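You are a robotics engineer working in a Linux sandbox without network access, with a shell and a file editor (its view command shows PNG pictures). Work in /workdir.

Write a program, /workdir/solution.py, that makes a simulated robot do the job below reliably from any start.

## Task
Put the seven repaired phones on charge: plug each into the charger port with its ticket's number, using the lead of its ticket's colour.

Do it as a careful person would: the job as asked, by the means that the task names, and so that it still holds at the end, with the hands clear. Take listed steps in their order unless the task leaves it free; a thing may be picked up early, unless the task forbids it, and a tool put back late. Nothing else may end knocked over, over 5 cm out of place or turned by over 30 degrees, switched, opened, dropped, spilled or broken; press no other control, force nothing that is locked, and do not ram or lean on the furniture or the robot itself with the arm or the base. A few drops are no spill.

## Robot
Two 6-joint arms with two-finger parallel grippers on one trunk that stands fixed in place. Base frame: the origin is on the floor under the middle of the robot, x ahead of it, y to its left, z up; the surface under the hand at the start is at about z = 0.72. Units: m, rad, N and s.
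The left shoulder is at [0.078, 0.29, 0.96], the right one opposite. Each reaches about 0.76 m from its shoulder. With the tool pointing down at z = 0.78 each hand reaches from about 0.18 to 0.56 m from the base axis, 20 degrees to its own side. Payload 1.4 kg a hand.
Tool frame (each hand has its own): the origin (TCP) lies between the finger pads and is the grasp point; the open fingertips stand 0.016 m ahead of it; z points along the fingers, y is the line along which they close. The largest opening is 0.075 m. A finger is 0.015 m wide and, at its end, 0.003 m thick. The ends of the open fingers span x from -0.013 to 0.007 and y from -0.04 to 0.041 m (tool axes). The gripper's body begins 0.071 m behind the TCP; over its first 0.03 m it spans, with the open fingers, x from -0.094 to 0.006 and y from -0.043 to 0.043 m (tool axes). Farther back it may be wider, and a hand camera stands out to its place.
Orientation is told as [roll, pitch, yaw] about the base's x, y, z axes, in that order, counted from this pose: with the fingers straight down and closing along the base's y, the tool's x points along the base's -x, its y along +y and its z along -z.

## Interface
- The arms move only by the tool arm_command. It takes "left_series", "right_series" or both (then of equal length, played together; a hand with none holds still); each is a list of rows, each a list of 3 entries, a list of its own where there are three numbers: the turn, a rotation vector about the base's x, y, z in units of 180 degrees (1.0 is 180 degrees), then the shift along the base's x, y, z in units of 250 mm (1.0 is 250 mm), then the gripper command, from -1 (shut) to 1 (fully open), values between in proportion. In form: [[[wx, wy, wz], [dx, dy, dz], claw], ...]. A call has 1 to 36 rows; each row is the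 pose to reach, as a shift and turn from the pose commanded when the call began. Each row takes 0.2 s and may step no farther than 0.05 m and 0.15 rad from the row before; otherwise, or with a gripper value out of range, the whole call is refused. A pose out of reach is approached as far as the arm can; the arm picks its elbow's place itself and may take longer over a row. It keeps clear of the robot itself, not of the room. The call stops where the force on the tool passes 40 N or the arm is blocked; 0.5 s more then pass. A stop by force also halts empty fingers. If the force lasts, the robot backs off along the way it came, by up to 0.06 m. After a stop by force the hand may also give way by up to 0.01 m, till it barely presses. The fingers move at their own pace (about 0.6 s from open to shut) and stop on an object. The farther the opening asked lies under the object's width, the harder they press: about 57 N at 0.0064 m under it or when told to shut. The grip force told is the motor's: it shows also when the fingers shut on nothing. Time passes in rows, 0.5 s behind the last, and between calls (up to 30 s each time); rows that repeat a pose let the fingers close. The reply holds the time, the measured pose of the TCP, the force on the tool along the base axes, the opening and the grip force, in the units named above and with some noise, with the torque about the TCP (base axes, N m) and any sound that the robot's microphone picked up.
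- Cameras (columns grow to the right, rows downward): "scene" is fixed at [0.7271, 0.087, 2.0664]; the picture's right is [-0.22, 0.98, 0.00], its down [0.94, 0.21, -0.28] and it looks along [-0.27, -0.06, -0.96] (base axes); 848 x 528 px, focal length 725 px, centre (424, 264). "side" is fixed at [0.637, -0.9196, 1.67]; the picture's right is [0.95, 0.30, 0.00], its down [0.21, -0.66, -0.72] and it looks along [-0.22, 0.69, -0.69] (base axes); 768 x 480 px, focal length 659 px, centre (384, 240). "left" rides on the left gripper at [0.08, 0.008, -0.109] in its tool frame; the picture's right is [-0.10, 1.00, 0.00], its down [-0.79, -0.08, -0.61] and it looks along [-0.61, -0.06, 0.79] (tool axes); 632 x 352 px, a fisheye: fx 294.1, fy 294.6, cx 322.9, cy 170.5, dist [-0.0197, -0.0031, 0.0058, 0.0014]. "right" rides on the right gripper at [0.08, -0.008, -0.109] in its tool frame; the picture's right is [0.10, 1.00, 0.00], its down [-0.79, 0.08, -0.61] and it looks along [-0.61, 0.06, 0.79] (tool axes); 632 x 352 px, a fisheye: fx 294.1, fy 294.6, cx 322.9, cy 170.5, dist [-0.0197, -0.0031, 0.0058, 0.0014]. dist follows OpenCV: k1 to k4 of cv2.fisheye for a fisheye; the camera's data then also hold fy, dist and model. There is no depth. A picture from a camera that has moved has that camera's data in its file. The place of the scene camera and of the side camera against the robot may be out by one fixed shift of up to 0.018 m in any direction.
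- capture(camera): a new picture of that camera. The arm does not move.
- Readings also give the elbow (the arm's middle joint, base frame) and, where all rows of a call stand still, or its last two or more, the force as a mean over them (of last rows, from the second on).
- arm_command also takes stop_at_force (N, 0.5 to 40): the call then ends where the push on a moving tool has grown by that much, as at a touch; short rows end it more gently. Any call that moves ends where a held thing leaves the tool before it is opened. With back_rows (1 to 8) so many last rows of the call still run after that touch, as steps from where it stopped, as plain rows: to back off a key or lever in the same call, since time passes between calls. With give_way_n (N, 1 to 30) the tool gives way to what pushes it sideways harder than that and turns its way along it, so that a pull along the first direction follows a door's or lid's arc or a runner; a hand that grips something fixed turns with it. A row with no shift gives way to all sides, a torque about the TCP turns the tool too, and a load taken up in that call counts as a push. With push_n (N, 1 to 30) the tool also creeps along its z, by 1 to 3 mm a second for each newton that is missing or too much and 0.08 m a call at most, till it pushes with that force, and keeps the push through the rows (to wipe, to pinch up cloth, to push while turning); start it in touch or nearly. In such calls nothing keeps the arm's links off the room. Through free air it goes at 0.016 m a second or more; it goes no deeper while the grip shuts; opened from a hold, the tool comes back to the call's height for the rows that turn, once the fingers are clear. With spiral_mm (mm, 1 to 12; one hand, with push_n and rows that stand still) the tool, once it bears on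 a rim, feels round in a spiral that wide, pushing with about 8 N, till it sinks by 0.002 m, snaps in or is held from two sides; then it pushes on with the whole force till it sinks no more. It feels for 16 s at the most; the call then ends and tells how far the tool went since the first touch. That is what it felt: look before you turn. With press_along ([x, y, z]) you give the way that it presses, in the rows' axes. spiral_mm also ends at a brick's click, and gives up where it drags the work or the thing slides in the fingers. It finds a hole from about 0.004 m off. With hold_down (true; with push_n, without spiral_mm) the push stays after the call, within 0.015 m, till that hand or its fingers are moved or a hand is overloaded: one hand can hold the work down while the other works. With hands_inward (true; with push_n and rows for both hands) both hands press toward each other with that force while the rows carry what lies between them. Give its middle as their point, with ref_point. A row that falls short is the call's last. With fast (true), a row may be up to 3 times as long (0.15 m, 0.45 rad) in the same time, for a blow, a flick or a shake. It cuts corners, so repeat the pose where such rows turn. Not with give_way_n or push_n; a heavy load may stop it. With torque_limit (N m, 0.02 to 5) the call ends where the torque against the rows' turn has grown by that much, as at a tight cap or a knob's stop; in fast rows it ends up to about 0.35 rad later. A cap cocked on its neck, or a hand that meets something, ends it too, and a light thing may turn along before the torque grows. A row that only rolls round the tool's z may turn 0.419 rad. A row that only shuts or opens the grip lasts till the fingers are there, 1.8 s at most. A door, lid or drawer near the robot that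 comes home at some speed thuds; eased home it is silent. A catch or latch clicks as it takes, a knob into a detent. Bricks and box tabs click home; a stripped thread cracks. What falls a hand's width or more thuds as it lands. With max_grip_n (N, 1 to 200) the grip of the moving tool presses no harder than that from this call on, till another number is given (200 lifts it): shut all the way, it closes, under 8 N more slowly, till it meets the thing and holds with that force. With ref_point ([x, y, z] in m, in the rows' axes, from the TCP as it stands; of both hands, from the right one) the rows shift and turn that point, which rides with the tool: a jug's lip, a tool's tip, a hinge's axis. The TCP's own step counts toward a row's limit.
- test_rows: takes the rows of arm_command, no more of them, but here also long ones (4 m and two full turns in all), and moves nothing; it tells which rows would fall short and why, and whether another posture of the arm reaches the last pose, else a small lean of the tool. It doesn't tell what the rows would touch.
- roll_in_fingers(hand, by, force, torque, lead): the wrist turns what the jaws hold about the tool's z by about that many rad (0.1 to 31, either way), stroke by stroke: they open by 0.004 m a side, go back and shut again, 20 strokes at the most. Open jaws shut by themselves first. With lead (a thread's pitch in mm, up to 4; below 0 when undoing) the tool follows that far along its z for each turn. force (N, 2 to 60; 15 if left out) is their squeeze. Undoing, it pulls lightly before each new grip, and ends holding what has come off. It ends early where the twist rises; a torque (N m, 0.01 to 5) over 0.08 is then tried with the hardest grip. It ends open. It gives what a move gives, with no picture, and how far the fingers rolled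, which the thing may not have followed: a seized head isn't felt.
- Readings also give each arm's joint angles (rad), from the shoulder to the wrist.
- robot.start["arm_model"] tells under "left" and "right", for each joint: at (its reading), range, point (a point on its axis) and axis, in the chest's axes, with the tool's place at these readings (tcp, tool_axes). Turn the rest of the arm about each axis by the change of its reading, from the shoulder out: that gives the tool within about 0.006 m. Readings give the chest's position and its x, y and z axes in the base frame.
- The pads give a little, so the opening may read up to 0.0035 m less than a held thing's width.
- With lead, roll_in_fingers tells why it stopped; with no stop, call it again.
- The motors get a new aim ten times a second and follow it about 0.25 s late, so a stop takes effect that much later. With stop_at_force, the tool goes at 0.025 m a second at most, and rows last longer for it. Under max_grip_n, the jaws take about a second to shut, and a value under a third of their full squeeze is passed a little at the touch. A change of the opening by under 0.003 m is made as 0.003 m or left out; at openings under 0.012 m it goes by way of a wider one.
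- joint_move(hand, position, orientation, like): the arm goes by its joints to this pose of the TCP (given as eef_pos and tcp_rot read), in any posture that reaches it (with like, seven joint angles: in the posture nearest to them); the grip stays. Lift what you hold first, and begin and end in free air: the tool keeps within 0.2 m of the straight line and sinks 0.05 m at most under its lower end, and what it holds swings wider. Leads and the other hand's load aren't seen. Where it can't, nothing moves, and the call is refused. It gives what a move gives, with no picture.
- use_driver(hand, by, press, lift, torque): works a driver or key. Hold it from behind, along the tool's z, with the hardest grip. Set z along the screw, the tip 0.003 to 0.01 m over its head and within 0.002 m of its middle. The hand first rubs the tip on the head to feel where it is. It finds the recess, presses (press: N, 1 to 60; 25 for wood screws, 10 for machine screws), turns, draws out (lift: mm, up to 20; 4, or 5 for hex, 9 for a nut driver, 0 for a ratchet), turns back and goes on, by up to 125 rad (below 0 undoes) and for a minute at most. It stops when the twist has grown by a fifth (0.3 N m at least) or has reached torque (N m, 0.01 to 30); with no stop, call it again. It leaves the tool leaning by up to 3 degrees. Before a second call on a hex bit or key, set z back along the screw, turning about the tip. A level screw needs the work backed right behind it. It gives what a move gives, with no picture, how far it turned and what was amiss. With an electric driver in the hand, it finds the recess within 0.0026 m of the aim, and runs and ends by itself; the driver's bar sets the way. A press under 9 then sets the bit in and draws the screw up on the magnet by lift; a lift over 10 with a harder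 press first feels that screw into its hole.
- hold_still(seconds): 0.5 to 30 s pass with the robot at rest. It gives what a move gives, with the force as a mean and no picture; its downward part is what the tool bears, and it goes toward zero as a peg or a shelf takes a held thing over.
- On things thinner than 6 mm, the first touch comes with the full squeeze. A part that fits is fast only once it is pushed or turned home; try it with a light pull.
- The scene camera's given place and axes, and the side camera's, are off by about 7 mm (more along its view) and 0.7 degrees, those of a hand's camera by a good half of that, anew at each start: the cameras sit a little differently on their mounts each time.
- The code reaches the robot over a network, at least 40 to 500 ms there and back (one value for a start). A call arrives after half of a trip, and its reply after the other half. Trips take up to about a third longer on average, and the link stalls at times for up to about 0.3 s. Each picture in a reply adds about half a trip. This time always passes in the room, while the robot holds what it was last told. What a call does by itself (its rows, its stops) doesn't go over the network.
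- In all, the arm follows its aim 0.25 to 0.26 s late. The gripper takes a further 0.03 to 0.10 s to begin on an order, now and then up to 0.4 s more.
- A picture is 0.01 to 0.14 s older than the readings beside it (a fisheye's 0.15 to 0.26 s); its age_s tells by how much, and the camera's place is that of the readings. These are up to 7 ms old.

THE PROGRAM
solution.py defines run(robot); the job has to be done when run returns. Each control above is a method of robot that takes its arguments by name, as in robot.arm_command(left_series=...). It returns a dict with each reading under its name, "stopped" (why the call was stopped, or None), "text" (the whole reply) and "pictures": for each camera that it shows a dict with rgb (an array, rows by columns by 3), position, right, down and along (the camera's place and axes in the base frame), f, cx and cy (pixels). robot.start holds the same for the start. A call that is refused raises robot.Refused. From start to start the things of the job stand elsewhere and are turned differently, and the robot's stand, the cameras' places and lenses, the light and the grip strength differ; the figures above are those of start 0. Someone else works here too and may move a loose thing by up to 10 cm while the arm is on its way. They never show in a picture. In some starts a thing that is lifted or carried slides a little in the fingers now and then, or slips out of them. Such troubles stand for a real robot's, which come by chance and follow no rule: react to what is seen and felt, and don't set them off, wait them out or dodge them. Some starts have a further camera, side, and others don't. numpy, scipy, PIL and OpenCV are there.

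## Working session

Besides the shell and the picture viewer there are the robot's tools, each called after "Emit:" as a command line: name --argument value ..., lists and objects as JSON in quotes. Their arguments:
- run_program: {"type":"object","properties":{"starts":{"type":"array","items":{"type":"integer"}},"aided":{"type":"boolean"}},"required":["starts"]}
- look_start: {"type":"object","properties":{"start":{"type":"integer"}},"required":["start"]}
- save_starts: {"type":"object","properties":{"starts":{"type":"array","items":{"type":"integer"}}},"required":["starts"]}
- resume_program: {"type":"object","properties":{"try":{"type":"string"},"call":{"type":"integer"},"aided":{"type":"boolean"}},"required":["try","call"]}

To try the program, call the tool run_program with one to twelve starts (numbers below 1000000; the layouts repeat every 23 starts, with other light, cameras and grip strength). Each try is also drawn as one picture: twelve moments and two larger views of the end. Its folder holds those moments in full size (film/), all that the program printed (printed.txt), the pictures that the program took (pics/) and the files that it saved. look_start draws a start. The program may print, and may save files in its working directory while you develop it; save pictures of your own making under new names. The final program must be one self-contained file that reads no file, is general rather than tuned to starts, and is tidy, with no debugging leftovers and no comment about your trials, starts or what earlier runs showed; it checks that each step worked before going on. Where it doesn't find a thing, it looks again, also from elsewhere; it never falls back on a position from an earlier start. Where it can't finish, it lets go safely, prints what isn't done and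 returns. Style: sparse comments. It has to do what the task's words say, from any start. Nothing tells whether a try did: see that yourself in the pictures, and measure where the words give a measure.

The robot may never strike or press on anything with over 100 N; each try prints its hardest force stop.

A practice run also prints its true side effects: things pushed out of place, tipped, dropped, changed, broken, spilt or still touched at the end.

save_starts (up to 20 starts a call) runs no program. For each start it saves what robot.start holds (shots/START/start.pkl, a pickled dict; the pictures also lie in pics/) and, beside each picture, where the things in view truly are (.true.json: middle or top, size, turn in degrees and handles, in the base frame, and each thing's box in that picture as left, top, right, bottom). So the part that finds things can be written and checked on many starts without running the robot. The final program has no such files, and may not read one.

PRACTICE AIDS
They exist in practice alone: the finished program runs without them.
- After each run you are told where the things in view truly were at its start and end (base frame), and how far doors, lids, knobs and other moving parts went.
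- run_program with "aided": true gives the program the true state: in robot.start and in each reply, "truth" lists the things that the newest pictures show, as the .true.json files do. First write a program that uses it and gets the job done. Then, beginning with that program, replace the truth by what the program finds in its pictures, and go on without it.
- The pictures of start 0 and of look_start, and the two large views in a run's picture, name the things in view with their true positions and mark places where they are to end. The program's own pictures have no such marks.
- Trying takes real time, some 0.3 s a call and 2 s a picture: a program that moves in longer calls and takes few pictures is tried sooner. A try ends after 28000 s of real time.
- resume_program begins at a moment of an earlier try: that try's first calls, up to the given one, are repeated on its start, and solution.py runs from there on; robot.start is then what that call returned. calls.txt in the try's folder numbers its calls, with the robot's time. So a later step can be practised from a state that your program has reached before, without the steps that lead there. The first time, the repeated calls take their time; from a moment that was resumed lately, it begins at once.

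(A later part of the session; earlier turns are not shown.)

```bash
cd /workdir; cat src/e_plan.py src/f_insert.py
```

```text
# ---------------------------------------------------------------- grips and routes

TRAVEL_HEIGHT, CARRY_HEIGHT, HANGING_HEIGHT = 0.085, 0.05, 0.545
HIGH_FRONT, HIGH_ACROSS, HIGH_SIDES = 0.35, 0.15, (-0.43, 0.43)
LEAD_SPAN = 0.40
RESTING_X, SPACING = -0.085, 0.044
DESCENT = ((-0.095, 0.012, 0.545), (-0.095, 0.012, 0.47), (-0.14, 0.012, 0.35), (-0.15, 0.008, 0.23), (-0.12, 0, 0.12))
ROOM_SIDES = (-0.50, 0.53)
WORKING_LEAN, LEANS = 25, (25, 12, 0, -10)
INSET = 3 * MM

Grip = namedtuple('Grip', 'arm lean backwards')


def tip_of(kind):
    return X * (kind.length / 2 + kind.shell)


def seated_pose(port, kind):
    return frame(port - X * kind.length / 2)


def fingertip_height(tool):
    return apply(tool, [FINGER_TIP, FINGER_FRONT[0]])[:, 2].min()


def grip_pose(place, kind, grip, along=0.0, lift=0.0):
    """The tool pose whose fingertips stand `lift` over the table at the rear of a plug that lies at `place`."""
    tool = hand(0, 0, 0, lean=grip.lean)
    shift = X * (INSET + along - kind.length / 2 - apply(tool, FINGER_TIP)[0]) + Z * (lift - fingertip_height(tool))
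    return flat(*place[:2, 3], 0, heading(place) + np.pi * grip.backwards) @ shifted(tool, shift)


def clear_of_room(tool):
    corners = np.vstack([FINGER_BACK, FINGER_FRONT + Y * FINGER_BACK]) + Y * 0.012
    x, y, z = apply(tool, np.vstack([corners, corners * [1, -1, 1], (0.09, 0, -0.11), (0, 0, -0.2)])).T
    top = np.where(abs(y) < CHARGER[1, 1] + 0.01, CHARGER[1, 2], TICKET_Z) + 4 * MM
    return not ((x > -2 * MM) & (z < top)).any() and ROOM_SIDES[0] < y.min() and y.max() < ROOM_SIDES[1]


def can_work_at(arm, tool):
    return clear_of_room(tool) and arm.can_reach(tool) and arm.can_reach(shifted(tool, Z * 0.05))


def grips(arms, thing, leans=LEANS, directions=(False, True)):
    """The grips by which a plug or a strand can be taken from the table, the best first."""
    for backwards, lean, arm in itertools.product(directions, leans, arms):
        if can_work_at(arm, grip_pose(thing.pose, thing.kind, Grip(arm, lean, backwards))):
            yield Grip(arm, lean, backwards)


def opening_for(view, plug, grip):
    """How much of other leads the fingertips would meet beside the plug, and the opening with which that is least."""
    foot = flat(*plug.pose[:2, 3], 0, heading(plug.pose) + np.pi * grip.backwards)
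    xs, options = (INSET - plug.kind.length / 2) / MM + np.arange(-2, 12), []
    for spare in (14, 8):
        half = (plug.kind.width / MM + spare) / 2
        under, between = half + np.arange(-1, 5), np.arange(-half, half + 1)
        clutter = view.clutter(foot, xs, np.r_[under, -under]) + view.clutter(foot, xs, between, plug.colour)
        options.append((clutter - 0.003 * spare, 2 * half * MM))
    note('clutter', np.array(options)[:, 0] * 100)  #D
    return min(options)


def grip_at_port(arm, kind, port):
    tool = grip_pose(seated_pose(port, kind), kind, Grip(arm, WORKING_LEAN, False))
    return shifted(tool, Z * (port[2] - kind.height / 2))


def can_insert(arm, kind, port):
    tool = grip_at_port(arm, kind, port)
    return arm.can_reach(shifted(tool, X * 0.008)) and arm.can_reach(shifted(tool, Z * 0.04 - X * 0.04))


def centred(pose):
    """A held plug's pose in the tool's frame; the jaws centre it and square it to themselves."""
    x, y = pose[:3, 0] * [1, 0, 1], Y * np.sign(pose[1, 1])
    return frame(pose[:3, 3] * [1, 0, 1], squared(np.c_[x, y, np.cross(x, y)]))


def aloft(arm, tool, z):
    """A tool pose taken up to height z: the higher it is, the more the hand levels out and turns along its arm."""
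    side, (x, y) = SIDES[arm.side], tool[:2, 3]
    base_x, base_y, _ = apply(arm.calibration.rack, tool[:3, 3])
    yaw = np.arctan2(-tool[0, 1], tool[1, 1])
    lean = np.degrees(np.arctan2(tool[:2, 2] @ [np.cos(yaw), np.sin(yaw)], -tool[2, 2]))
    x += max(0, HIGH_FRONT - base_x) * ramp(z, 0.05, 0.2)
    y += (np.clip(y, *HIGH_SIDES) - y + side * max(0, -HIGH_ACROSS - side * base_y)) * ramp(z, 0.05, 0.3)
    share, across = ramp(z, 0.05, 0.5), ramp(-side * base_y, -0.03, HIGH_ACROSS)
    return hand(x, y, z, yaw - share * (yaw + 0.7 * side * across), lean + share * (87 + 8 * across - lean))


def ascent(arm):
    """The way straight up, till the whole lead hangs free of the others."""
    start = arm.pose
    return [aloft(arm, shifted(start, X * share * (DESCENT[0][0] - start[0, 3])), z)
            for share, z in np.linspace((0, start[2, 3]), (1, HANGING_HEIGHT), 8)[1:]]


def descent(arm, spot):
    """The way down to a spot by which the hanging end lands beside it, with the bight behind them both."""
    side = -1 if arm.held.kind is NARROW else 1
    places = [(apply(spot, (x - spot[0, 3], side * aside, 0)), z) for x, aside, z in DESCENT]
    return [aloft(arm, frame(place, spot[:3, :3]) @ inv(arm.held.pose), z) for place, z in places]


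def arch(arm, goal, anchor):
    """Poses that carry a plug high enough for its lead to clear the others, without tugging the far end."""
    start = arm.pose @ arm.held.pose
    way, route = gap(goal, start), []
    for share in np.linspace(0, 1, 7):
        pose = nudged(start, share * way)
        if 0 < share < 1 and abs(way[4]) > 0.1:
            pose[0, 3] = min(pose[0, 3], -0.1)
        free = np.sqrt(max((LEAD_SPAN - 0.04) ** 2 - norm(pose[:2, 3] - anchor) ** 2, 0))
        route.append(aloft(arm, pose @ inv(arm.held.pose), max(CARRY_HEIGHT + 0.015, min(free, abs(way[4]), 0.2))))
    return route + [shifted(goal, Z * max(0, CARRY_HEIGHT - goal[2, 3])) @ inv(arm.held.pose)]


# ---------------------------------------------------------------- what to move next

LANES = np.arange(-0.40, 0.43, 0.01)
BEAM, STEP_COST, MOST_DETOURS = 120, 0.25, 2

Lie = namedtuple('Lie', 'low high bight loose')


def twin(key):
    return key[0], NARROW if key[1] is WIDE else WIDE


def closeness(distance, scale):
    return np.exp(-(distance / scale) ** 2)


def crowding(lies, lanes):
    """How much these leads are in the way of laying another one down in each lane."""
    low, high, bight, _ = np.array(lies).T[:, :, None]
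    room = np.maximum(np.maximum(low - lanes, lanes - high) - SPACING / 2, 0)
    return (3 * closeness(room, 0.017) + 0.4 * closeness(bight - lanes, 0.06)).sum(0)


def can_hang(arm, lane, slack=0.0):
    """Whether the arm can hold a lead up over this lane."""
    across = -SIDES[arm.side] * (lane + arm.calibration.rack[1, 3])
    return (across < HIGH_ACROSS - 0.03 + slack) & (SIDES[arm.side] * (lane - arm.range[arm.side == 'right']) > 0)


class Bench:
    """Where the plugs are and where they belong. A plug's key is its colour and kind."""

    def __init__(self, arms):
        self.arms = arms
        self.ports, self.loose, self.seated = {}, {}, set()
        self.detours = Counter()

    def place(self, key):
        return self.loose[key].pose[:2, 3] if key in self.loose else self.ports[key][:2]

    def loose_keys(self, colour):
        return [(colour, kind) for kind in (NARROW, WIDE) if (colour, kind) not in self.seated]

    def guess(self, key, place):
        self.seated.discard(key)
        self.loose[key] = Plug(*key, flat(min(place[0], -0.05), place[1], key[1].height / 2), 9.0, 0.0)

    def seat(self, key):
        self.seated.add(key)
        del self.loose[key]

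    def home(self, colour):
        """The lane in which a lead lies when its narrow plug is in its phone."""
        return self.ports[colour, NARROW][1] + SPACING / 2

    def lie(self, colour):
        ys, keys = [self.place((colour, kind))[1] for kind in KINDS], self.loose_keys(colour)
        slant = sum(self.loose[key].pose[1, 0] for key in keys) / 2
        return Lie(min(ys), max(ys), np.mean(ys) - 0.19 * slant, len(keys) == 2)

    def free_lanes(self, others, arms):
        """The lanes that these arms serve and that are freer than those next to them, the freest first."""
        cost = np.where(np.any([can_hang(arm, LANES) for arm in arms], 0), crowding(others, LANES), np.inf)
        best = (cost <= np.r_[np.inf, cost[:-1]]) & (cost < np.r_[cost[1:], np.inf])
        return sorted(zip(cost[best], LANES[best]))

    def lanes_for(self, colour, lie, others, may_detour):
        """Where a loose lead may go next, with the cost: to its phone, or aside for now."""
        here, home = (lie.low + lie.high) / 2, self.home(colour)
        arms = [arm for arm in self.arms if can_hang(arm, here, 0.04)]
        lanes = [(cost, lane) for cost, lane in self.free_lanes(others, arms) if abs(lane - here) > 0.04][:4] * may_detour
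        if any(can_hang(arm, home) for arm in arms):
            return lanes + [(crowding(others, home)[0], home)]
        shared = LANES[can_hang(self.arms[0], LANES) & can_hang(self.arms[1], LANES)]
        return lanes + [min(zip(crowding(others, shared), shared))]

    def next_shift(self, reluctance):
        """The lead to move next and its lane.

        A lead that is plugged in at both ends would cover loose plugs, so each is first brought to its phone.
        This is the first step of the cheapest way to do so that a beam search finds."""
        left = lambda lies: [k for k, lie in enumerate(lies) if lie.loose and COLOURS[k] in reluctance]
        beam = [(0, (), tuple(map(self.lie, COLOURS)))]
        while left(beam[0][2]):
            plans = {lies: (cost, steps, lies) for cost, steps, lies in beam if not left(lies)}
            for cost, steps, lies in beam:
                for k in left(lies):
                    colour = COLOURS[k]
                    may_detour = self.detours[colour] + sum(step[0] == colour for step in steps) < MOST_DETOURS
                    for price, lane in self.lanes_for(colour, lies[k], lies[:k] + lies[k + 1:], may_detour):
                        lie = Lie(lane - SPACING / 2, lane + SPACING / 2, lane, lane != self.home(colour))
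                        after = lies[:k] + (lie,) + lies[k + 1:]
                        price += cost + STEP_COST + reluctance[colour] * (not steps)
                        if after not in plans or price < plans[after][0]:
                            plans[after] = price, steps + ((colour, lane),), after
            beam = sorted(plans.values(), key=lambda plan: plan[0] + STEP_COST * len(left(plan[2])))[:BEAM]
        self.whole = beam[0]  #D
        return beam[0][1][0]

    def resting_spots(self, arm, wish):
        """Poses near the wish in which the arm might lay the held plug down, the best first, with their cost."""
        key = arm.held[:2]
        other, others = self.place(twin(key)), np.array([self.place(k) for k in self.ports if k != key])
        spots = []
        for x, y in itertools.product(RESTING_X + np.arange(-7, 4) * 0.01, wish + np.arange(-15, 16) * 0.01):
            if arm.range[0] < y < arm.range[1]:
                crowd = closeness(norm((others - [x, y]) * [0.6, 1], axis=1), 0.022).sum()
                stretch = max(0, norm([x, y] - other) - LEAD_SPAN)
                spots.append((abs(y - wish) + 0.7 * abs(x - RESTING_X) + 0.5 * crowd + 10 * stretch, x, y))
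        for yaw in (0, 0.6, -0.6, 1.2, -1.2, 1.7, -1.7, 2.3, -2.3):
            poses = [(cost, flat(x, y, key[1].height / 2, yaw)) for cost, x, y in sorted(spots)]
            if any(can_work_at(arm, pose @ inv(arm.held.pose)) for _, pose in poses[:60:4]):
                return poses
        raise Trouble('there is no place to lay it')


def clearest(spots, arm, clutter=None):
    """The best of the spots that the arm can reach, given how cluttered each looks."""
    patch = np.arange(-26, 24, 2), np.arange(-20, 21, 2)
    if clutter:
        spots = sorted(spots, key=lambda spot: spot[0] + clutter(spot[1], *patch, arm.held.colour))
    for _, pose in spots:
        if can_work_at(arm, pose @ inv(arm.held.pose)):
            return pose
    raise Trouble('there is no place to lay it')

# ---------------------------------------------------------------- pushing a plug in

FLEX = 0.33 * MM
STANDOFF = 0.022
AIMS = [(0, 0), (0, 0), (0, 0), (0.9, 0), (-0.9, 0), (0, 1.5), (0, -1.5), (1.7, 0), (-1.7, 0)]


class Insertion:
    """Brings the tip of the held plug into a port by feel, through the arm's soft joints."""

    def __init__(self, arm, port):
        self.arm, self.port = arm, port
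        self.tip = apply(arm.held.pose, tip_of(arm.held.kind))
        self.trim, self.clicked = np.zeros(3), False

    def tool_at(self, offset):
        return frame(self.port + offset - tip_of(self.arm.held.kind)) @ inv(self.arm.held.pose)

    @property
    def offset(self):
        return apply(self.arm.pose, self.tip) - self.port

    def press(self, centre, steps):
        """Each step is a shift ahead and a shift up from the centre, in mm, and a push in N."""
        aims = [self.arm.aim_for(self.tool_at(centre + self.trim + X * (x * MM + push * FLEX) + Z * z * MM),
                                 X * push, self.tip) for x, z, push in steps]
        stopped, heard = self.arm.play(aims)
        self.clicked |= 'snap' in heard
        if not self.clicked and (stopped or self.arm.opening < self.arm.held.kind.width - 4 * MM):
            raise Trouble('it jammed or left the fingers')
        return self.offset

    def steer(self, aim, gain):
        self.trim += gain * np.clip(aim - self.offset, -3 * MM, 3 * MM) * [0, 1, 1]

    def run(self):
        self.press(np.zeros(3), [(x, 0, 0) for x in (-16, -11, -7, -4)])
        note('near', self.offset)  #D
        self.steer(np.zeros(3), 0.8)
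        face = self.press(np.zeros(3), [(-2, 0, 0), (0, 0, 1), (1, 0, 2)])[0]
        note('touch', self.offset)  #D
        self.steer(np.zeros(3), 0.4)
        for y, z in AIMS:
            aim = np.array([min(face, 4 * MM), y * MM, z * MM + np.clip(0.5 * (face - 1.0 * MM), -2 * MM, 2 * MM)])
            sweep = [(0, z, 2.5) for z in (0, 2.5, 5, 5, 2.5, 0, -2.5, -5, -5, -2, 1, 2.5, 0)]
            pulse = [(1, 0, 5), (2, 0, 8), (2, 0, 10), (2, 0, 10), (2, 0, 10), (1, 0, 5), (0, 0, 2)]
            depth = self.press(aim, [(-4, 0, 0), (-4, 0, 0), (-2, 0, 0)] + sweep + pulse)[0]
            note('try', aim, self.offset, self.trim)  #D
            if self.clicked or depth > min(face, 1.8 * MM) + 1.2 * MM:
                if self.push_home(face):
                    return True
            else:
                face = min(face, depth)
            self.steer(aim, 0.7)
        return False

    def push_home(self, face):
        """Pushes ever harder, rocking the plug a little, till it clicks."""
        for push, rock in ((15, 0), (18, 0), (21, 3), (25, 3)):
            if self.clicked:
                break
            shares = ((1, 0, 0.3), (2, 0, 0.55), (3, 1, 0.8), (4, 1, 1), (4, -1, 1), (4, -1, 1), (3, 0, 0.7),
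                      (2, 0, 0.4), (1, 0, 0.1))
            depth = self.press(self.offset, [(x, z * rock, share * push) for x, z, share in shares])[0]
            note('push', push, self.offset)  #D
            if depth < face + 2 * MM:
                break
        return self.clicked
```

```bash
cd /workdir; cat src/g_job.py | head -420
```

```text
# ---------------------------------------------------------------- looking and moving about

LOOKOUTS = ((-0.07, 0.25, 0.21, 25), (-0.19, 0.30, 0.17, 15), (-0.19, 0.09, 0.17, 15))
FURTHER_LOOKOUTS = ((-0.12, 0.04, 0.15, 0), (-0.12, 0.18, 0.15, 0), (-0.12, 0.33, 0.15, 0),
                    (-0.2, 0.33, 0.2, -12), (-0.2, 0.1, 0.2, -12))
PARKING = {'left': 0.47, 'right': -0.43}


class Observer:
    """Moves the hands about and keeps the bench up to date with what their cameras show."""

    def __init__(self, robot):
        self.calibration = Calibration()
        self.arms = [Arm(robot, side, self.calibration) for side in SIDES]
        self.bench = Bench(self.arms)
        self.edges = rack_edges([0] * 7)

    def make_way(self, arm):
        for other in self.arms:
            park = hand(0.26, self.calibration.rack[1, 3] + PARKING[other.side], 0.98, lean=10)
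            if other is not arm and norm(gap(park, other.reading)[3:]) > 0.03:
                way = shifted(other.reading, Z * max(0, 0.86 - other.reading[2, 3])), park
                other.play([other.chain.inverse(pose)[0] for pose in way], 0.04, rest=0)

    def follow(self, arm, route, goal, **pace):
        """To the goal by way of the route, as far as that is within reach and clear of the robot's body."""
        cameras = [apply(self.calibration.rack @ pose, arm.mount[:3, 3]) for pose in route]
        route = [shifted(pose, X * max(0, BODY_FRONT - x) * (z < BODY_TOP)) for pose, (x, _, z) in zip(route, cameras)]
        arm.move(*(pose for pose in route if arm.solve(pose)[1] > 0), goal, **pace)

    def travel(self, arm, goal, height=TRAVEL_HEIGHT, **pace):
        start, end = (shifted(pose, Z * max(0, height - pose[2, 3])) for pose in (arm.pose, goal))
        way = gap(end, start)
        shares = np.linspace(0, 1, 7) if norm(way[3:5]) > 0.03 else []
        self.follow(arm, [nudged(start, share * way) for share in shares], goal, **pace)

    def look(self, arm):
        rgb, fingers = arm.picture(), finger_mask(arm.lens, arm.mount, arm.opening)
        hidden, expected = grown(fingers, 3), self.calibration.tool(arm) @ arm.mount
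        bare = np.ones(len(self.edges.points), bool)
        for key in self.bench.seated:
            bare &= norm(self.edges.points - self.bench.ports[key], axis=1) > 0.015
        edges = Edges(*(column[bare] for column in self.edges))
        for spread, reach in (((0.008, 0.003), 6), ((0.03, 0.01), 16)):
            fit = track_rack(arm.lens, grey_of(rgb), expected, edges, hidden, spread, reach)
            if fit.share > 0.5:
                self.calibration.update(arm, fit)
                arm.correction = gap(fit.pose @ inv(arm.mount), self.calibration.tool(arm))
                break
        view = View(arm.lens, rgb, arm.pose @ arm.mount, fingers)
        note('look', arm.side, fit.matched, fit.share, gap(fit.pose, expected) * 1e3, view=view, arm=arm)  #D
        return view

    def look_from(self, arm, x, y, z, lean):
        """A view from about there, or from as near as the arm gets."""
        self.make_way(arm)
        y = np.clip(y, arm.range[0] + 0.02, arm.range[1] - 0.02)
        poses = [hand(x + ahead, y, z, lean=lean) for ahead in np.arange(0, 0.15, 0.02)]
        arm.set_jaws(FULL_OPENING)
        with suppress(Trouble):
            self.travel(arm, next(filter(arm.can_reach, poses), poses[0]))
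        return self.look(arm)

    def look_out(self, arm, lookout):
        x, y, z, lean = lookout
        return self.look_from(arm, x, 0.03 + SIDES[arm.side] * y, z, lean)

    def arm_for(self, y):
        return self.arms[bool(y < 0.02)]

    def look_down_on(self, point):
        return self.look_from(self.arm_for(point[1]), min(point[0], 0) - 0.04, point[1], 0.11, 0)

    def locate_rack(self):
        for arm in self.arms:
            for x, y, z in ((0.38, 0.19, 0.93), (0.33, 0.12, 0.97), (0.43, 0.26, 0.95)):
                arm.play([arm.chain.inverse(hand(x, y * SIDES[arm.side], z))[0]])
                grey = grey_of(arm.picture())
                arm.find_mount()
                hidden = grown(finger_mask(arm.lens, arm.mount, arm.opening), 3)
                fit = find_rack(arm.lens, grey, arm.reading @ arm.mount, self.edges, hidden)
                note('rack', fit.matched, fit.share)  #D
                if fit.matched > 100 and fit.share > 0.65:
                    self.calibration.update(arm, fit)
                    break
            else:
                raise Trouble('the rack was not found')

    def survey(self):
        views, tickets = [], []
        for arm in self.arms:
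            views += [self.look_out(arm, lookout) for lookout in LOOKOUTS]
            arm.find_mount()
        for slot in range(7):
            ticket = self.read_ticket(slot, views, tickets)
            tickets.append(ticket)
            self.bench.ports[ticket.colour, WIDE] = charger_port(ticket.number)
            self.bench.ports[ticket.colour, NARROW] = phone_port(slot)
        note('tickets', [(t.colour, int(t.number)) for t in tickets], 'rack', self.calibration.rack[:2, 3])  #D
        self.edges = rack_edges([ticket.skew for ticket in tickets])
        for colour in COLOURS:
            self.note_plugs(colour, views)
        for key in self.bench.ports:
            if key not in self.bench.loose:
                self.bench.guess(key, self.bench.place(twin(key)))
                self.search(key, 6)

    def read_ticket(self, slot, views, others):
        for x, z in ((-0.04, 0.15), (-0.08, 0.12), (-0.02, 0.19), (None, None)):
            readings = [ticket for ticket in (read_ticket(view, slot) for view in views) if ticket and all(
                ticket.colour != other.colour and ticket.number != other.number for other in others)]
            if readings:
                return max(readings, key=lambda ticket: ticket.clarity)
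            if x is not None:
                views = [self.look_from(self.arm_for(PHONE_Y[slot]), x, PHONE_Y[slot], z, WORKING_LEAN)]
        raise Trouble('a ticket could not be read')

    def sightings(self, colour, views):
        """The places where something like a loose plug of this colour shows, each with its fits and their weights."""
        bench, places = self.bench, []
        taken = [seated_pose(bench.ports[key], key[1])[:3, 3] for key in bench.seated if key[0] == colour]
        for view in views:
            for fits in view.plugs(colour):
                best = min(fits, key=lambda plug: plug.misfit)
                point = best.pose[:3, 3]
                ray = view.pose[:3, 3] - point
                if (best.seen < 0.45 or ray[2] < 0.33 * norm(ray)
                        or any(norm(np.cross(seat - point, ray)) < 0.022 * norm(ray) for seat in taken)
                        or colour == 'white' and apply(self.calibration.rack, point)[0] < BODY_FRONT):
                    continue
                place = next((place for place in places if norm(place[0][1][0].pose[:3, 3] - point) < 0.015), None)
                if place is None:
                    places.append(place := [])
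                place.append((best.seen / (ray @ ray), fits))
        return places

    def note_plugs(self, colour, views, leeway=0.04):
        """Updates where this lead's loose plugs lie; tells the kinds that were seen.

        A poor fit, as of a tilted plug, counts only within `leeway` of where that plug last was."""
        keys = self.bench.loose_keys(colour)
        places = self.sightings(colour, views) if keys else []
        merit, best = np.zeros((len(places), len(keys))), {}
        for (i, place), (k, key) in itertools.product(enumerate(places), enumerate(keys)):
            fits = [(weight * np.exp(-10 * fits[key[1] is NARROW].misfit), fits[key[1] is NARROW]) for weight, fits in place]
            best[i, k] = plug = max(fits, key=lambda fit: fit[0])[1]
            moved = norm(plug.pose[:2, 3] - self.bench.place(key))
            if plug.misfit < (0.55 if moved < leeway else 0.2):
                merit[i, k] = sum(fit[0] for fit in fits) * (1 + closeness(moved, 0.03))
        seen = [best[pair] for pair in zip(*linear_sum_assignment(-merit)) if merit[pair] > 0]
        for plug in seen:
            self.bench.loose[plug[:2]] = plug
            note('plug', colour, plug.kind.name, plug.pose[:2, 3], np.degrees(heading(plug.pose)), plug.misfit, plug.seen, len(places))  #D
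        return [plug.kind for plug in seen]

    def search(self, key, looks):
        """Looks for a plug from more and more places, the nearest first; tells whether it was found."""
        (colour, kind), last = key, self.bench.place(key)
        lookouts = sorted(itertools.product(self.arms, LOOKOUTS + FURTHER_LOOKOUTS),
                          key=lambda item: abs(SIDES[item[0].side] * item[1][1] - last[1]))
        views = [self.look_down_on(last)]
        for arm, lookout in lookouts[:looks]:
            if kind in self.note_plugs(colour, views[-1:]):
                return True
            views.append(self.look_out(arm, lookout))
        return kind in self.note_plugs(colour, views, leeway=0.3)

    def how_far_out(self, view, key):
        """How far a plug stands out from its seat; infinite if it isn't at its port."""
        home = seated_pose(self.bench.ports[key], key[1])
        plug = view.fit_plug(*key, home, ((X * MM,), ()), raised=True)
        note('seat', key[0], key[1].name, gap(plug.pose, home)[3:], plug.misfit, plug.seen)  #D
        return home[0, 3] - plug.pose[0, 3] if plug.misfit < 0.35 else np.inf


# ---------------------------------------------------------------- handling one plug

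class Blocked(Trouble):
    """The plug can't be taken by its body where it lies."""


class Handler(Observer):
    """Picks plugs up, carries them, lays them down and plugs them in."""

    def take(self, key, arms, careful=True):
        """Lifts a plug off the table; tells the arm, and whether the plug sits fit for its port."""
        for _ in range(4):
            grip = next(grips(arms, self.bench.loose[key], directions=(False,) if careful else (False, True)), None)
            if grip is None:
                self.search(key, 2)
                if not any(grips(arms, self.bench.loose[key], directions=(False,) if careful else (False, True))):
                    raise Blocked('it lies out of reach')
            elif plug := self.pick(key, grip, careful):
                return grip.arm, self.take_up(plug, grip)
        raise Blocked('it could not be made out')

    def pick(self, key, grip, careful):
        """Shuts the fingers on the rear of a plug; does nothing if it no longer lies as planned."""
        (colour, kind), arm = key, grip.arm
        note('== pick', colour, kind.name, arm.side, grip.lean, grip.backwards, careful)  #D
        planned = self.bench.loose[key].pose
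        self.make_way(arm)
        arm.set_jaws(kind.width + 14 * MM)
        hovers = [grip_pose(planned, kind, grip, along, 0.05) for along in (-0.03, -0.015, 0)]
        self.travel(arm, next(filter(arm.can_reach, hovers), hovers[-1]))
        if kind not in self.note_plugs(colour, [self.look(arm)]):
            if not self.search(key, 4):
                raise Blocked('it was not found')
            return None
        plug = self.bench.loose[key]
        change = gap(plug.pose, planned)
        if norm(change[3:]) > 0.035 or abs(change[2]) > 0.5 or not can_work_at(arm, grip_pose(plug.pose, kind, grip)):
            return None
        self.travel(arm, grip_pose(plug.pose, kind, grip, lift=0.018), 0.05)
        view = self.look(arm)
        plug, reverse = (view.fit_plug(colour, kind, plug.pose @ flat(0, 0, 0, yaw)) for yaw in (0, np.pi))
        note('close', plug.misfit, reverse.misfit, plug.seen)  #D
        if plug.misfit > min(0.55, reverse.misfit + 0.02):
            self.bench.loose[key] = min(plug, reverse, key=lambda fit: fit.misfit)
            return None
        clutter, opening = opening_for(view, plug, grip)
        if careful and clutter > 0.1:
            raise Blocked('a lead lies in the way')
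        self.close_on(grip, plug, opening)
        if not 4.6 * MM < arm.opening < WIDE.width + 0.8 * MM:
            raise Trouble('the fingers did not close on it alone')
        return plug

    def close_on(self, grip, thing, opening):
        arm = grip.arm
        if abs(opening - arm.opening) > 3 * MM:
            arm.work_jaws(opening)
        arm.play([arm.aim_for(grip_pose(thing.pose, thing.kind, grip, lift=-3 * MM))], stride=0.006)
        note('down', gap(arm.pose, grip_pose(thing.pose, thing.kind, grip)) * 1e3)  #D
        arm.work_jaws(0)
        note('width', arm.opening)  #D

    def take_up(self, plug, grip):
        """Measures how the plug sits in the fingers and lifts it; tells whether it sits fit for its port."""
        arm, kind = grip.arm, plug.kind
        lying = centred(inv(arm.pose) @ plug.pose)
        view = self.look(arm)
        height, guess = fingertip_height(arm.pose), arm.pose @ lying
        guess = flat(*guess[:2, 3], kind.height / 2 + (height if height < 1.8 * MM else 0), heading(guess))
        plug = view.fit_plug(plug.colour, kind, guess, ((guess[:3, 0] * MM,), ()), raised=True)
        inset = apply(inv(plug.pose) @ arm.pose, FINGER_TIP)[0] + kind.length / 2
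        arm.held = plug._replace(pose=centred(inv(arm.pose) @ (plug.pose if plug.misfit < 0.35 else guess)))
        covered = view.clutter(plug.pose, np.arange(0, 30), np.arange(-8, 9), plug.colour) > 0.06
        note('held', height * 1e3, inset * 1e3, gap(plug.pose, guess)[3:], plug.misfit, plug.seen, covered)  #D
        fit = (grip[1:] == (WORKING_LEAN, False) and plug.misfit < 0.35 and abs(arm.opening - kind.width) < 1.3 * MM
               and -3 * MM < inset < (6.2 if kind is WIDE else 9) * MM)
        arm.squeeze = FIRM if fit else GENTLE
        self.lift(arm, -0.025 * covered * guess[:3, 0])
        return fit

    def lift(self, arm, draw):
        """Draws what is held out from under other leads, then raises it."""
        route = [pose for pose in (shifted(arm.pose, Z * 3 * MM + draw * share) for share in (0, 0.5, 1))
                 if can_work_at(arm, pose)] or [arm.pose]
        arm.move(*route, shifted(route[-1], Z * (CARRY_HEIGHT - route[-1][2, 3])), stride=0.012, rest=0)

    def take_by_cable(self, key, skip):
        """Takes a lead by its cable, near a plug that can't be gripped; tells the arm."""
        colour, kind = key
        point = self.bench.place(key)
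        anchors = [self.bench.ports[twin(key)]] if twin(key) in self.bench.seated else []
        strands = [strand for strand in self.look_down_on(point).strands(colour, point)
                   if all(norm(strand.pose[:3, 3] - anchor) > 0.09 for anchor in anchors)]
        arms = sorted(self.arms, key=lambda arm: arm is not self.arm_for(point[1]))
        choices = ((strand, grip) for strand in strands[3 * skip:] or strands for grip in grips(arms, strand, (12, 0, -10, 25)))
        strand, grip = next(choices, (None, None))
        if strand is None:
            self.search(key, 16)
            raise Trouble('no bare stretch of its cable was found')
        arm = grip.arm
        note('== cable', colour, kind.name, arm.side, grip.lean, grip.backwards, strand.pose[:2, 3], strand.distance, len(strands))  #D
        self.make_way(arm)
        arm.set_jaws(14 * MM)
        self.travel(arm, grip_pose(strand.pose, CABLE, grip, lift=0.03))
        changes = [gap(seen.pose, strand.pose) for seen in self.look(arm).strands(colour, strand.pose[:2, 3])]
        change = min(changes, key=lambda change: norm(change[3:]), default=np.ones(6))
        if norm(change[3:]) < 0.02:
            strand = strand._replace(pose=nudged(strand.pose, np.r_[0, 0, np.arctan(np.tan(change[2])), change[3:]]))
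        self.close_on(grip, strand, 14 * MM)
        if not 0.5 * MM < arm.opening < 7.5 * MM:
            raise Trouble('the fingers did not close on its cable alone')
        end = strand.pose @ flat(np.clip(strand.distance, 0.02, 0.06), 0, 1.5 * MM)
        arm.held = Plug(colour, kind, inv(arm.pose) @ end, 0.0, 0.0)
        self.lift(arm, -0.045 * end[:3, 0])
        return arm

    def unplug(self, key, out=0.0):
        """Draws a plug out of its port, from which it stands `out`; tells the arm."""
        (_, kind), port = key, self.bench.ports[key]
        note('== unplug', key[0], kind.name, out)  #D
        arms = sorted(self.arms, key=lambda arm: (not can_insert(arm, kind, port), arm is not self.arm_for(port[1])))
        arm, tool = arms[0], shifted(grip_at_port(arms[0], kind, port), -X * out)
        self.make_way(arm)
        arm.set_jaws(kind.width + 8 * MM)
        self.travel(arm, shifted(tool, Z * 0.025))
        self.look(arm)
        arm.move(tool, stride=0.006)
        arm.work_jaws(0)
        note('width', arm.opening)  #D
        if abs(arm.opening - kind.width) > 1.3 * MM:
            raise Trouble('the fingers did not close on it alone')
        arm.held = Plug(*key, centred(inv(arm.pose) @ shifted(seated_pose(port, kind), -X * out)), 0.0, 0.0)
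        arm.squeeze = FIRM
        self.bench.guess(key, port)
        arm.move(Insertion(arm, port).tool_at(-X * (STANDOFF + 0.01)), stride=0.005)
        return arm

    def carry(self, arm, goal):
        self.follow(arm, arch(arm, goal, self.bench.place(twin(arm.held[:2]))), goal @ inv(arm.held.pose), ease=3)

    def hang_over(self, arm, spot, goal):
        """Lifts the whole lead clear of the others and lets it down at the spot; the held plug ends at the goal."""
        up, down = ascent(arm), descent(arm, spot)
        arm.move(*up, ease=6, rest=0)
        across = [shifted(down[0], Y * (y - down[0][1, 3])) for y in np.linspace(up[-1][1, 3], down[0][1, 3], 5)[1:-1]]
        if abs(up[-1][1, 3] - down[0][1, 3]) > 0.1:
            arm.move(*(aloft(arm, pose, HANGING_HEIGHT) for pose in across), down[0], ease=7, rest=0)
        self.follow(arm, down, goal @ inv(arm.held.pose), stride=0.024, ease=5)

    def set_down(self, arm, spots):
        """Lays the held plug, which hovers over the spots, on the one that is free."""
        held, spot = arm.held, clearest(spots, arm, self.look(arm).clutter)
        note('put', spot[:2, 3], np.degrees(heading(spot)))  #D
        tool = spot @ inv(held.pose)
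        self.travel(arm, shifted(tool, Z * 0.012), CARRY_HEIGHT, rest=0)
        arm.play([arm.aim_for(shifted(tool, -Z * MM))], stride=0.006)
        self.bench.loose[held[:2]] = held._replace(pose=spot)
        self.let_go(arm, 14 * MM)

    def put_down(self, arm, y):
        spots = self.bench.resting_spots(arm, y)
        self.carry(arm, shifted(clearest(spots, arm), Z * 0.04))
        self.set_down(arm, spots)

    def let_go(self, arm, spare):
        arm.held = None
        arm.work_jaws(min(arm.opening + spare, FULL_OPENING))
        here = arm.pose
        if here[2, 3] < 0.1:
            back = -0.025 * X * (here[0, 3] > -0.06)
            self.follow(arm, [shifted(here, Z * 0.02 + back / 5)], shifted(here, Z * max(0.03, 0.075 - here[2, 3]) + back),
                        stride=0.015)

    def check_hold(self, arm):
        """Looks at the held plug and follows a small slide in the fingers."""
        view, held = self.look(arm), arm.held
        guess = arm.pose @ held.pose
        across = np.cross(guess[:3, 3] - view.pose[:3, 3], guess[:3, 1])
        shifts = (across / norm(across) * MM,)
        plug = view.fit_plug(held.colour, held.kind, guess, (shifts, ()), raised=True)
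        pitched = view.fit_plug(held.colour, held.kind, guess, (shifts, (guess[:3, 1] / 20,)), raised=True)
        slide, pitch = norm(gap(plug.pose, guess)[3:]), np.degrees(gap(pitched.pose, guess)[1])
        note('hold', arm.opening, gap(plug.pose, guess)[3:], plug.misfit, plug.seen, 'pitch', pitch, pitched.misfit)  #D
        if plug.misfit > 0.4 or slide > 3 * MM or not -6 < pitch < 13:
            raise Trouble('it slid in the fingers')
        if slide > 0.6 * MM:
            arm.held = plug._replace(pose=centred(inv(arm.pose) @ plug.pose))

    def standoff(self, key):
        return frame(self.bench.ports[key] - X * STANDOFF - tip_of(key[1]))

    def plug_in(self, arm):
        key = arm.held[:2]
        port = self.bench.ports[key]
        for _ in range(2):
            self.check_hold(arm)
            if Insertion(arm, port).run():
                break
            arm.move(Insertion(arm, port).tool_at(-X * STANDOFF), stride=0.01)
        else:
            raise Trouble('it would not go into its port')
        arm.play([arm.joints], rest=0)
        self.bench.seat(key)
        self.let_go(arm, 8 * MM)

    def recover(self):
        """Lays down what is still held and lifts the hands clear."""
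        for arm in self.arms:
            held, place = arm.held, (arm.pose @ arm.held.pose)[:2, 3] if arm.held else None
            if held:
                self.bench.guess(held[:2], place)
                with suppress(Trouble):
                    if arm.opening > 0.4 * MM:
                        arm.move(shifted(arm.pose, X * min(0, -0.05 - place[0])), stride=0.01, rest=0)
                        self.put_down(arm, place[1])
            if arm.held or arm.pose[2, 3] < 0.05:
                with suppress(Trouble):
                    self.let_go(arm, 10 * MM)
                for key in self.bench.loose_keys(held.colour) if held else ():
                    self.search(key, 4)


# ---------------------------------------------------------------- the job

MOST_TURNS, MOST_TURNS_PER_LEAD, INSPECTIONS = 70, 24, 3
SEATED_WITHIN = 4 * MM


class Job(Handler):
    def __init__(self, robot):
        super().__init__(robot)
        self.turns, self.setbacks = Counter(), Counter()

    def shift(self, arm, fit, lane):
        """Moves the held lead to a lane; if that is by its phone and the grip allows, it is plugged in there."""
        bench, key = self.bench, arm.held[:2]
        if not can_hang(arm, lane, 0.01):
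            lane = bench.free_lanes([bench.lie(colour) for colour in COLOURS if colour != key[0]], [arm])[0][1]
        side = -1 if key[1] is NARROW else 1
        bench.guess(twin(key), (RESTING_X, lane - side * SPACING / 2))
        bench.detours[key[0]] += lane != bench.home(key[0])
        if fit and key[1] is NARROW and lane == bench.home(key[0]):
            self.hang_over(arm, self.standoff(key), self.standoff(key))
```

```bash
cd /workdir; sed -n 420,520p src/g_job.py; cat src/z_main.py; cat dev/sm.py; cat dev/tr.py; cat dev/vn.py
```

```text
            self.hang_over(arm, self.standoff(key), self.standoff(key))
            self.plug_in(arm)
        else:
            spots = bench.resting_spots(arm, lane + side * SPACING / 2)
            spot = clearest(spots, arm)
            self.hang_over(arm, spot, shifted(spot, Z * 0.04))
            self.set_down(arm, spots)

    def sort(self, colour, lane):
        """Moves a loose lead. After each setback it is taken in another way."""
        bench, setbacks = self.bench, self.setbacks[colour, 2]
        ends, way = bench.loose_keys(colour), setbacks % 6
        arms = sorted(self.arms, key=lambda arm: -SIDES[arm.side] * (lane + self.calibration.rack[1, 3]))
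        source = bench.place(ends[0])
        if way % 3 == 2:
            arm, fit = self.take_by_cable(ends[way // 3], setbacks // 6), False
        else:
            arms = [arm for arm in arms if can_hang(arm, lane) or way > 1]
            arm, fit = self.take(ends[way % 3], arms, careful=way < 2)
        self.shift(arm, fit, lane)
        for other in COLOURS:
            self.setbacks[other, 2] = 0
        if any(lie.loose and lie.low - 0.17 < source[1] < lie.high + 0.17 for lie in map(bench.lie, COLOURS)):
            view = self.look_from(self.arm_for(source[1]), -0.19, source[1], 0.17, 15)
            for other in COLOURS:
                self.note_plugs(other, [view])

    def finish(self, colour):
        """Plugs in the second end of a lead. After each setback another way is tried."""
        key, = self.bench.loose_keys(colour)
        port, way = self.bench.ports[key], self.setbacks[colour, 1] % 7
        beside = self.bench.ports[twin(key)][1] + SPACING * (1 if key[1] is WIDE else -1)
        if way == 2:
            self.shift(self.unplug(twin(key)), True, self.bench.home(colour))
        elif way == 5:
            self.put_down(self.take_by_cable(key, self.setbacks[colour, 1] // 7), beside)
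        else:
            arms = sorted(self.arms, key=lambda arm: (not can_insert(arm, key[1], port), arm is not self.arm_for(port[1])))
            arm, fit = self.take(key, arms, careful=way != 4)
            if not can_insert(arm, key[1], port):
                self.put_down(arm, port[1])
            elif fit:
                self.carry(arm, self.standoff(key))
                self.plug_in(arm)
            else:
                self.put_down(arm, beside)
        self.setbacks[colour, 1] += 1

    def take_turn(self, colours):
        """Sorts loose leads first. Then the leads are finished from the charger outward, so none covers a plug."""
        loose = {colour: 0.1 * self.setbacks[colour, 2] for colour in colours if self.bench.lie(colour).loose}
        inmost = min(colours, key=lambda colour: abs(self.bench.ports[colour, NARROW][1]))
        colour, lane = self.bench.next_shift(loose) if loose else (inmost, None)
        note('#### turn', colour, lane, self.setbacks[colour, 2 if loose else 1], loose and [(c[0], round(float(y), 2)) for c, y in self.bench.whole[1]])  #D
        self.turns[colour] += 1
        try:
            self.sort(colour, lane) if loose else self.finish(colour)
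        except Trouble as trouble:
            note('!! TROUBLE', colour, '-', trouble)  #D
            self.setbacks[colour, 2 if loose else 1] += 1
            self.recover()

    def inspect(self):
        """Looks at every plug that was put in; tells whether all of them are still seated."""
        view, all_seated = None, True
        for key in sorted(self.bench.seated, key=lambda key: self.bench.ports[key][1]):
            port = self.bench.ports[key]
            out = self.how_far_out(view, key) if view and abs(view.pose[1, 3] - port[1]) < 0.09 else np.inf
            for x, y, z in ((-0.06, 0.03, 0.11), (-0.04, 0, 0.08), (-0.03, -0.02, 0.12)):
                if out > SEATED_WITHIN:
                    view = self.look_from(self.arm_for(port[1]), x, port[1] + y, z, WORKING_LEAN)
                    out = min(out, self.how_far_out(view, key))
            if out > SEATED_WITHIN:
                note('== unseated', key[0], key[1].name, out)  #D
                view, all_seated = None, False
                self.bench.guess(key, port[:2] - (0.06, 0))
                if out < key[1].shell + 3 * MM:
                    with suppress(Trouble):
                        self.plug_in(self.unplug(key, out))
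                    self.recover()
        return all_seated

    def unfinished(self):
        return [colour for colour in COLOURS if self.bench.loose_keys(colour)
                and self.turns[colour] < MOST_TURNS_PER_LEAD and self.turns.total() < MOST_TURNS]

    def work(self):
        self.locate_rack()
        self.survey()
        for _ in range(INSPECTIONS):
            while colours := self.unfinished():
                self.take_turn(colours)
            if self.inspect():
                break
        self.make_way(None)


def run(robot):
    job = Job(robot)
    try:
        job.work()
    except (Trouble, robot.Refused) as trouble:
        print('Stopped early: %s.' % trouble)
        with suppress(robot.Refused):
            job.recover()
    for colour, kind in itertools.product(COLOURS, KINDS):
        if (colour, kind) not in job.bench.seated:
            print('Not done: the %s plug of the %s lead is not in its port.' % (kind.name, colour))
# compact story of a run: sm.py [from-to] runs...
import sys,re
lo,hi=0,1e9
SH={'a lead lies in the way':'WAY','it was not found':'NOTFOUND','the fingers did not close on it alone':'ALONE','it sits badly in the fingers':'SITS','it slid in the fingers':'SLID','it would not go into its port':'NOGO','the fingers did not close on its cable alone':'CALONE','it jammed or left the fingers':'JAM'}
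for run in sys.argv[1:]:
    if not run.startswith('runs'): lo,hi=map(int,run.split('-')); continue
    out='# '+run
    for l in open(run+'/notes.txt'):
        l=l.strip(); w=l.split(); n=int(w[0])
        if not lo<=n<=hi: continue
        if w[1]=='####': out+='\n[%s]'%w[3]
        elif w[1]=='==':
            if w[2]=='move': out+=' %d:%s%s%s'%(n,w[3][0].upper(),w[4][0],w[5][0])+('' if w[6]=='25' else 'L'+w[6])+('b' if w[7]=='True' else '')
            else: out+=' %d:%s-%s%s'%(n,w[2].upper(),w[3][0].upper(),w[4][0])
        elif w[1]=='try': out+='.'
        elif w[1]=='!!': t=' '.join(w[5:]); out+='!'+SH.get(t,t)
        elif w[1]=='STOP': out+='(STOP%d %s)'%(n,' '.join(w[3:7]))
        elif w[1]=='heard:': out+='+' if 'snap' in l else '<'+' '.join(w[2:])+'>'
        elif w[1]=='moved': out+='~'
        elif w[1]=='put': v=re.findall(r'-?\d+\.?\d*',l[l.index('['):l.index(']')]); out+='>%d,%d'%(float(v[0])/10,round(float(v[1])/10))
    print(out)
# truth of the wanted plug at each pick's last look before closing
import sys,pickle,re,numpy as np
lo,hi=0,1e9
for run in sys.argv[1:]:
    if not run.startswith('runs'): lo,hi=map(int,run.split('-')); continue
    L=pickle.load(open(run+'/notes.pkl','rb')); out=[]; cur=None
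    for r in L:
        w=r['line'].split()
        if not lo<=r['call']<=hi: continue
        if w[1]=='==': cur=dict(n=r['call'],name='%s %s plug'%(w[4],w[3]),tag=w[3][0].upper()+w[4][0],x='') if w[2]=='move' else None; out+=[cur] if cur else []
        elif cur is None: continue
        elif r.get('truth') and 't' not in cur:
            t=[t for t in r['truth'] if t['name']==cur['name']]
            if t: t=t[0]; cur['t']='z%d-%d p%d'%(t['foot_top_z'][0]*1e3-719.5,t['foot_top_z'][1]*1e3-719.5,90-t['tilt'])
        elif w[1]=='close': cur['x']+=' m%.2f'%float(w[2])
        elif w[1]=='width': cur['x']+=' w%.1f'%(float(w[2])*1e3)
        elif w[1]=='!!': cur['x']+=' !'+w[-1]
        elif w[1]=='heard:' and 'snap' in r['line']: cur['x']+=' +'
    print(run,' | '.join('%d %s %s%s'%(c['n'],c['tag'],c.get('t',''),c['x']) for c in out if c['x'] and (c.get('t') not in('z0-7 p0','z0-8 p0','z0-6 p0') or '!' in c['x'])))
# vn.py run out scale cols w h calls...   : crops of looks round the fingertips with the model drawn in
import sys,json
exec(open('/workdir/dev/load.py').read())
def lens_of(run,side):
    j=json.load(open(run+'/pics/000_%s.json'%side)); j['rgb']=np.zeros((352,632,3),np.uint8); return Lens(j)
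def views_of(run):
    L={s:lens_of(run,s) for s in SIDES}; out={}
    for r in pickle.load(open(run+'/notes.pkl','rb')):
        if 'jpg' in r:
            r['rgb']=cv2.imdecode(r['jpg'],1); r['lens']=L[r['side']]; out[r['call']]=r
    return out
def view_of(r): return View(r['lens'],r['rgb'],r['pose'],finger_mask(r['lens'],r['mount'],r['opening']))
KN={'wide':WIDE,'narrow':NARROW}
def crop(r,sc,w,h,draw=True,at=None,gamma=.8):
    lens=r['lens']; c=lens.project(r['mount'],MM*np.array([-8,0,26.])) if at is None else at
    x0,y0=int(np.clip(c[0]-w/2,0,632-w)),int(np.clip(c[1]-h/2,0,352-h))
    im=cv2.resize(r['rgb'][y0:y0+h,x0:x0+w,::-1].copy(),None,fx=sc,fy=sc,interpolation=cv2.INTER_CUBIC)
    im=(255*(im/255.)**gamma).astype(np.uint8)
    P=lambda p:((lens.project(r['pose'],p)-[x0,y0]+.5)*sc-.5)
    if draw:
        if r['held']:
            tool=r['pose']@inv(r['mount']); k=KN[r['held'][1]]
            for s in [plug_solids(k)[i] for i in (1,3)]:
                cv2.polylines(im,[cv2.convexHull((P(apply(tool@r['held'][2],s))*16).astype(np.int32))],True,(255,0,255),1,cv2.LINE_AA,4)
        for k in range(7):
            for m,a,b in ((charger_port(k+1),6.75,2.87),(phone_port(k),4.3,1.2)):
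                cv2.polylines(im,[(P(m+MM*np.array([(0,a,b),(0,-a,b),(0,-a,-b),(0,a,-b)]))*16).astype(np.int32)],True,(0,255,0),1,cv2.LINE_AA,4)
    cv2.putText(im,str(r['call']),(3,14),0,.5,(0,255,255),1)
    return im
def tile(ims,cols):
    while len(ims)%cols: ims.append(ims[0]*0)
    return np.vstack([np.hstack(ims[k:k+cols]) for k in range(0,len(ims),cols)])
if __name__=='__main__':
    out,sc,cols,w,h=sys.argv[1],float(sys.argv[2]),int(sys.argv[3]),int(sys.argv[4]),int(sys.argv[5]); ims=[]
    for a in sys.argv[6:]:
        if a.startswith('runs'): V=views_of(a); continue
        ims.append(crop(V[min(V,key=lambda k:abs(k-.1-int(a.rstrip('n'))))],sc,w,h,not a.endswith('n')))
    cv2.imwrite(out,tile(ims,cols))
```

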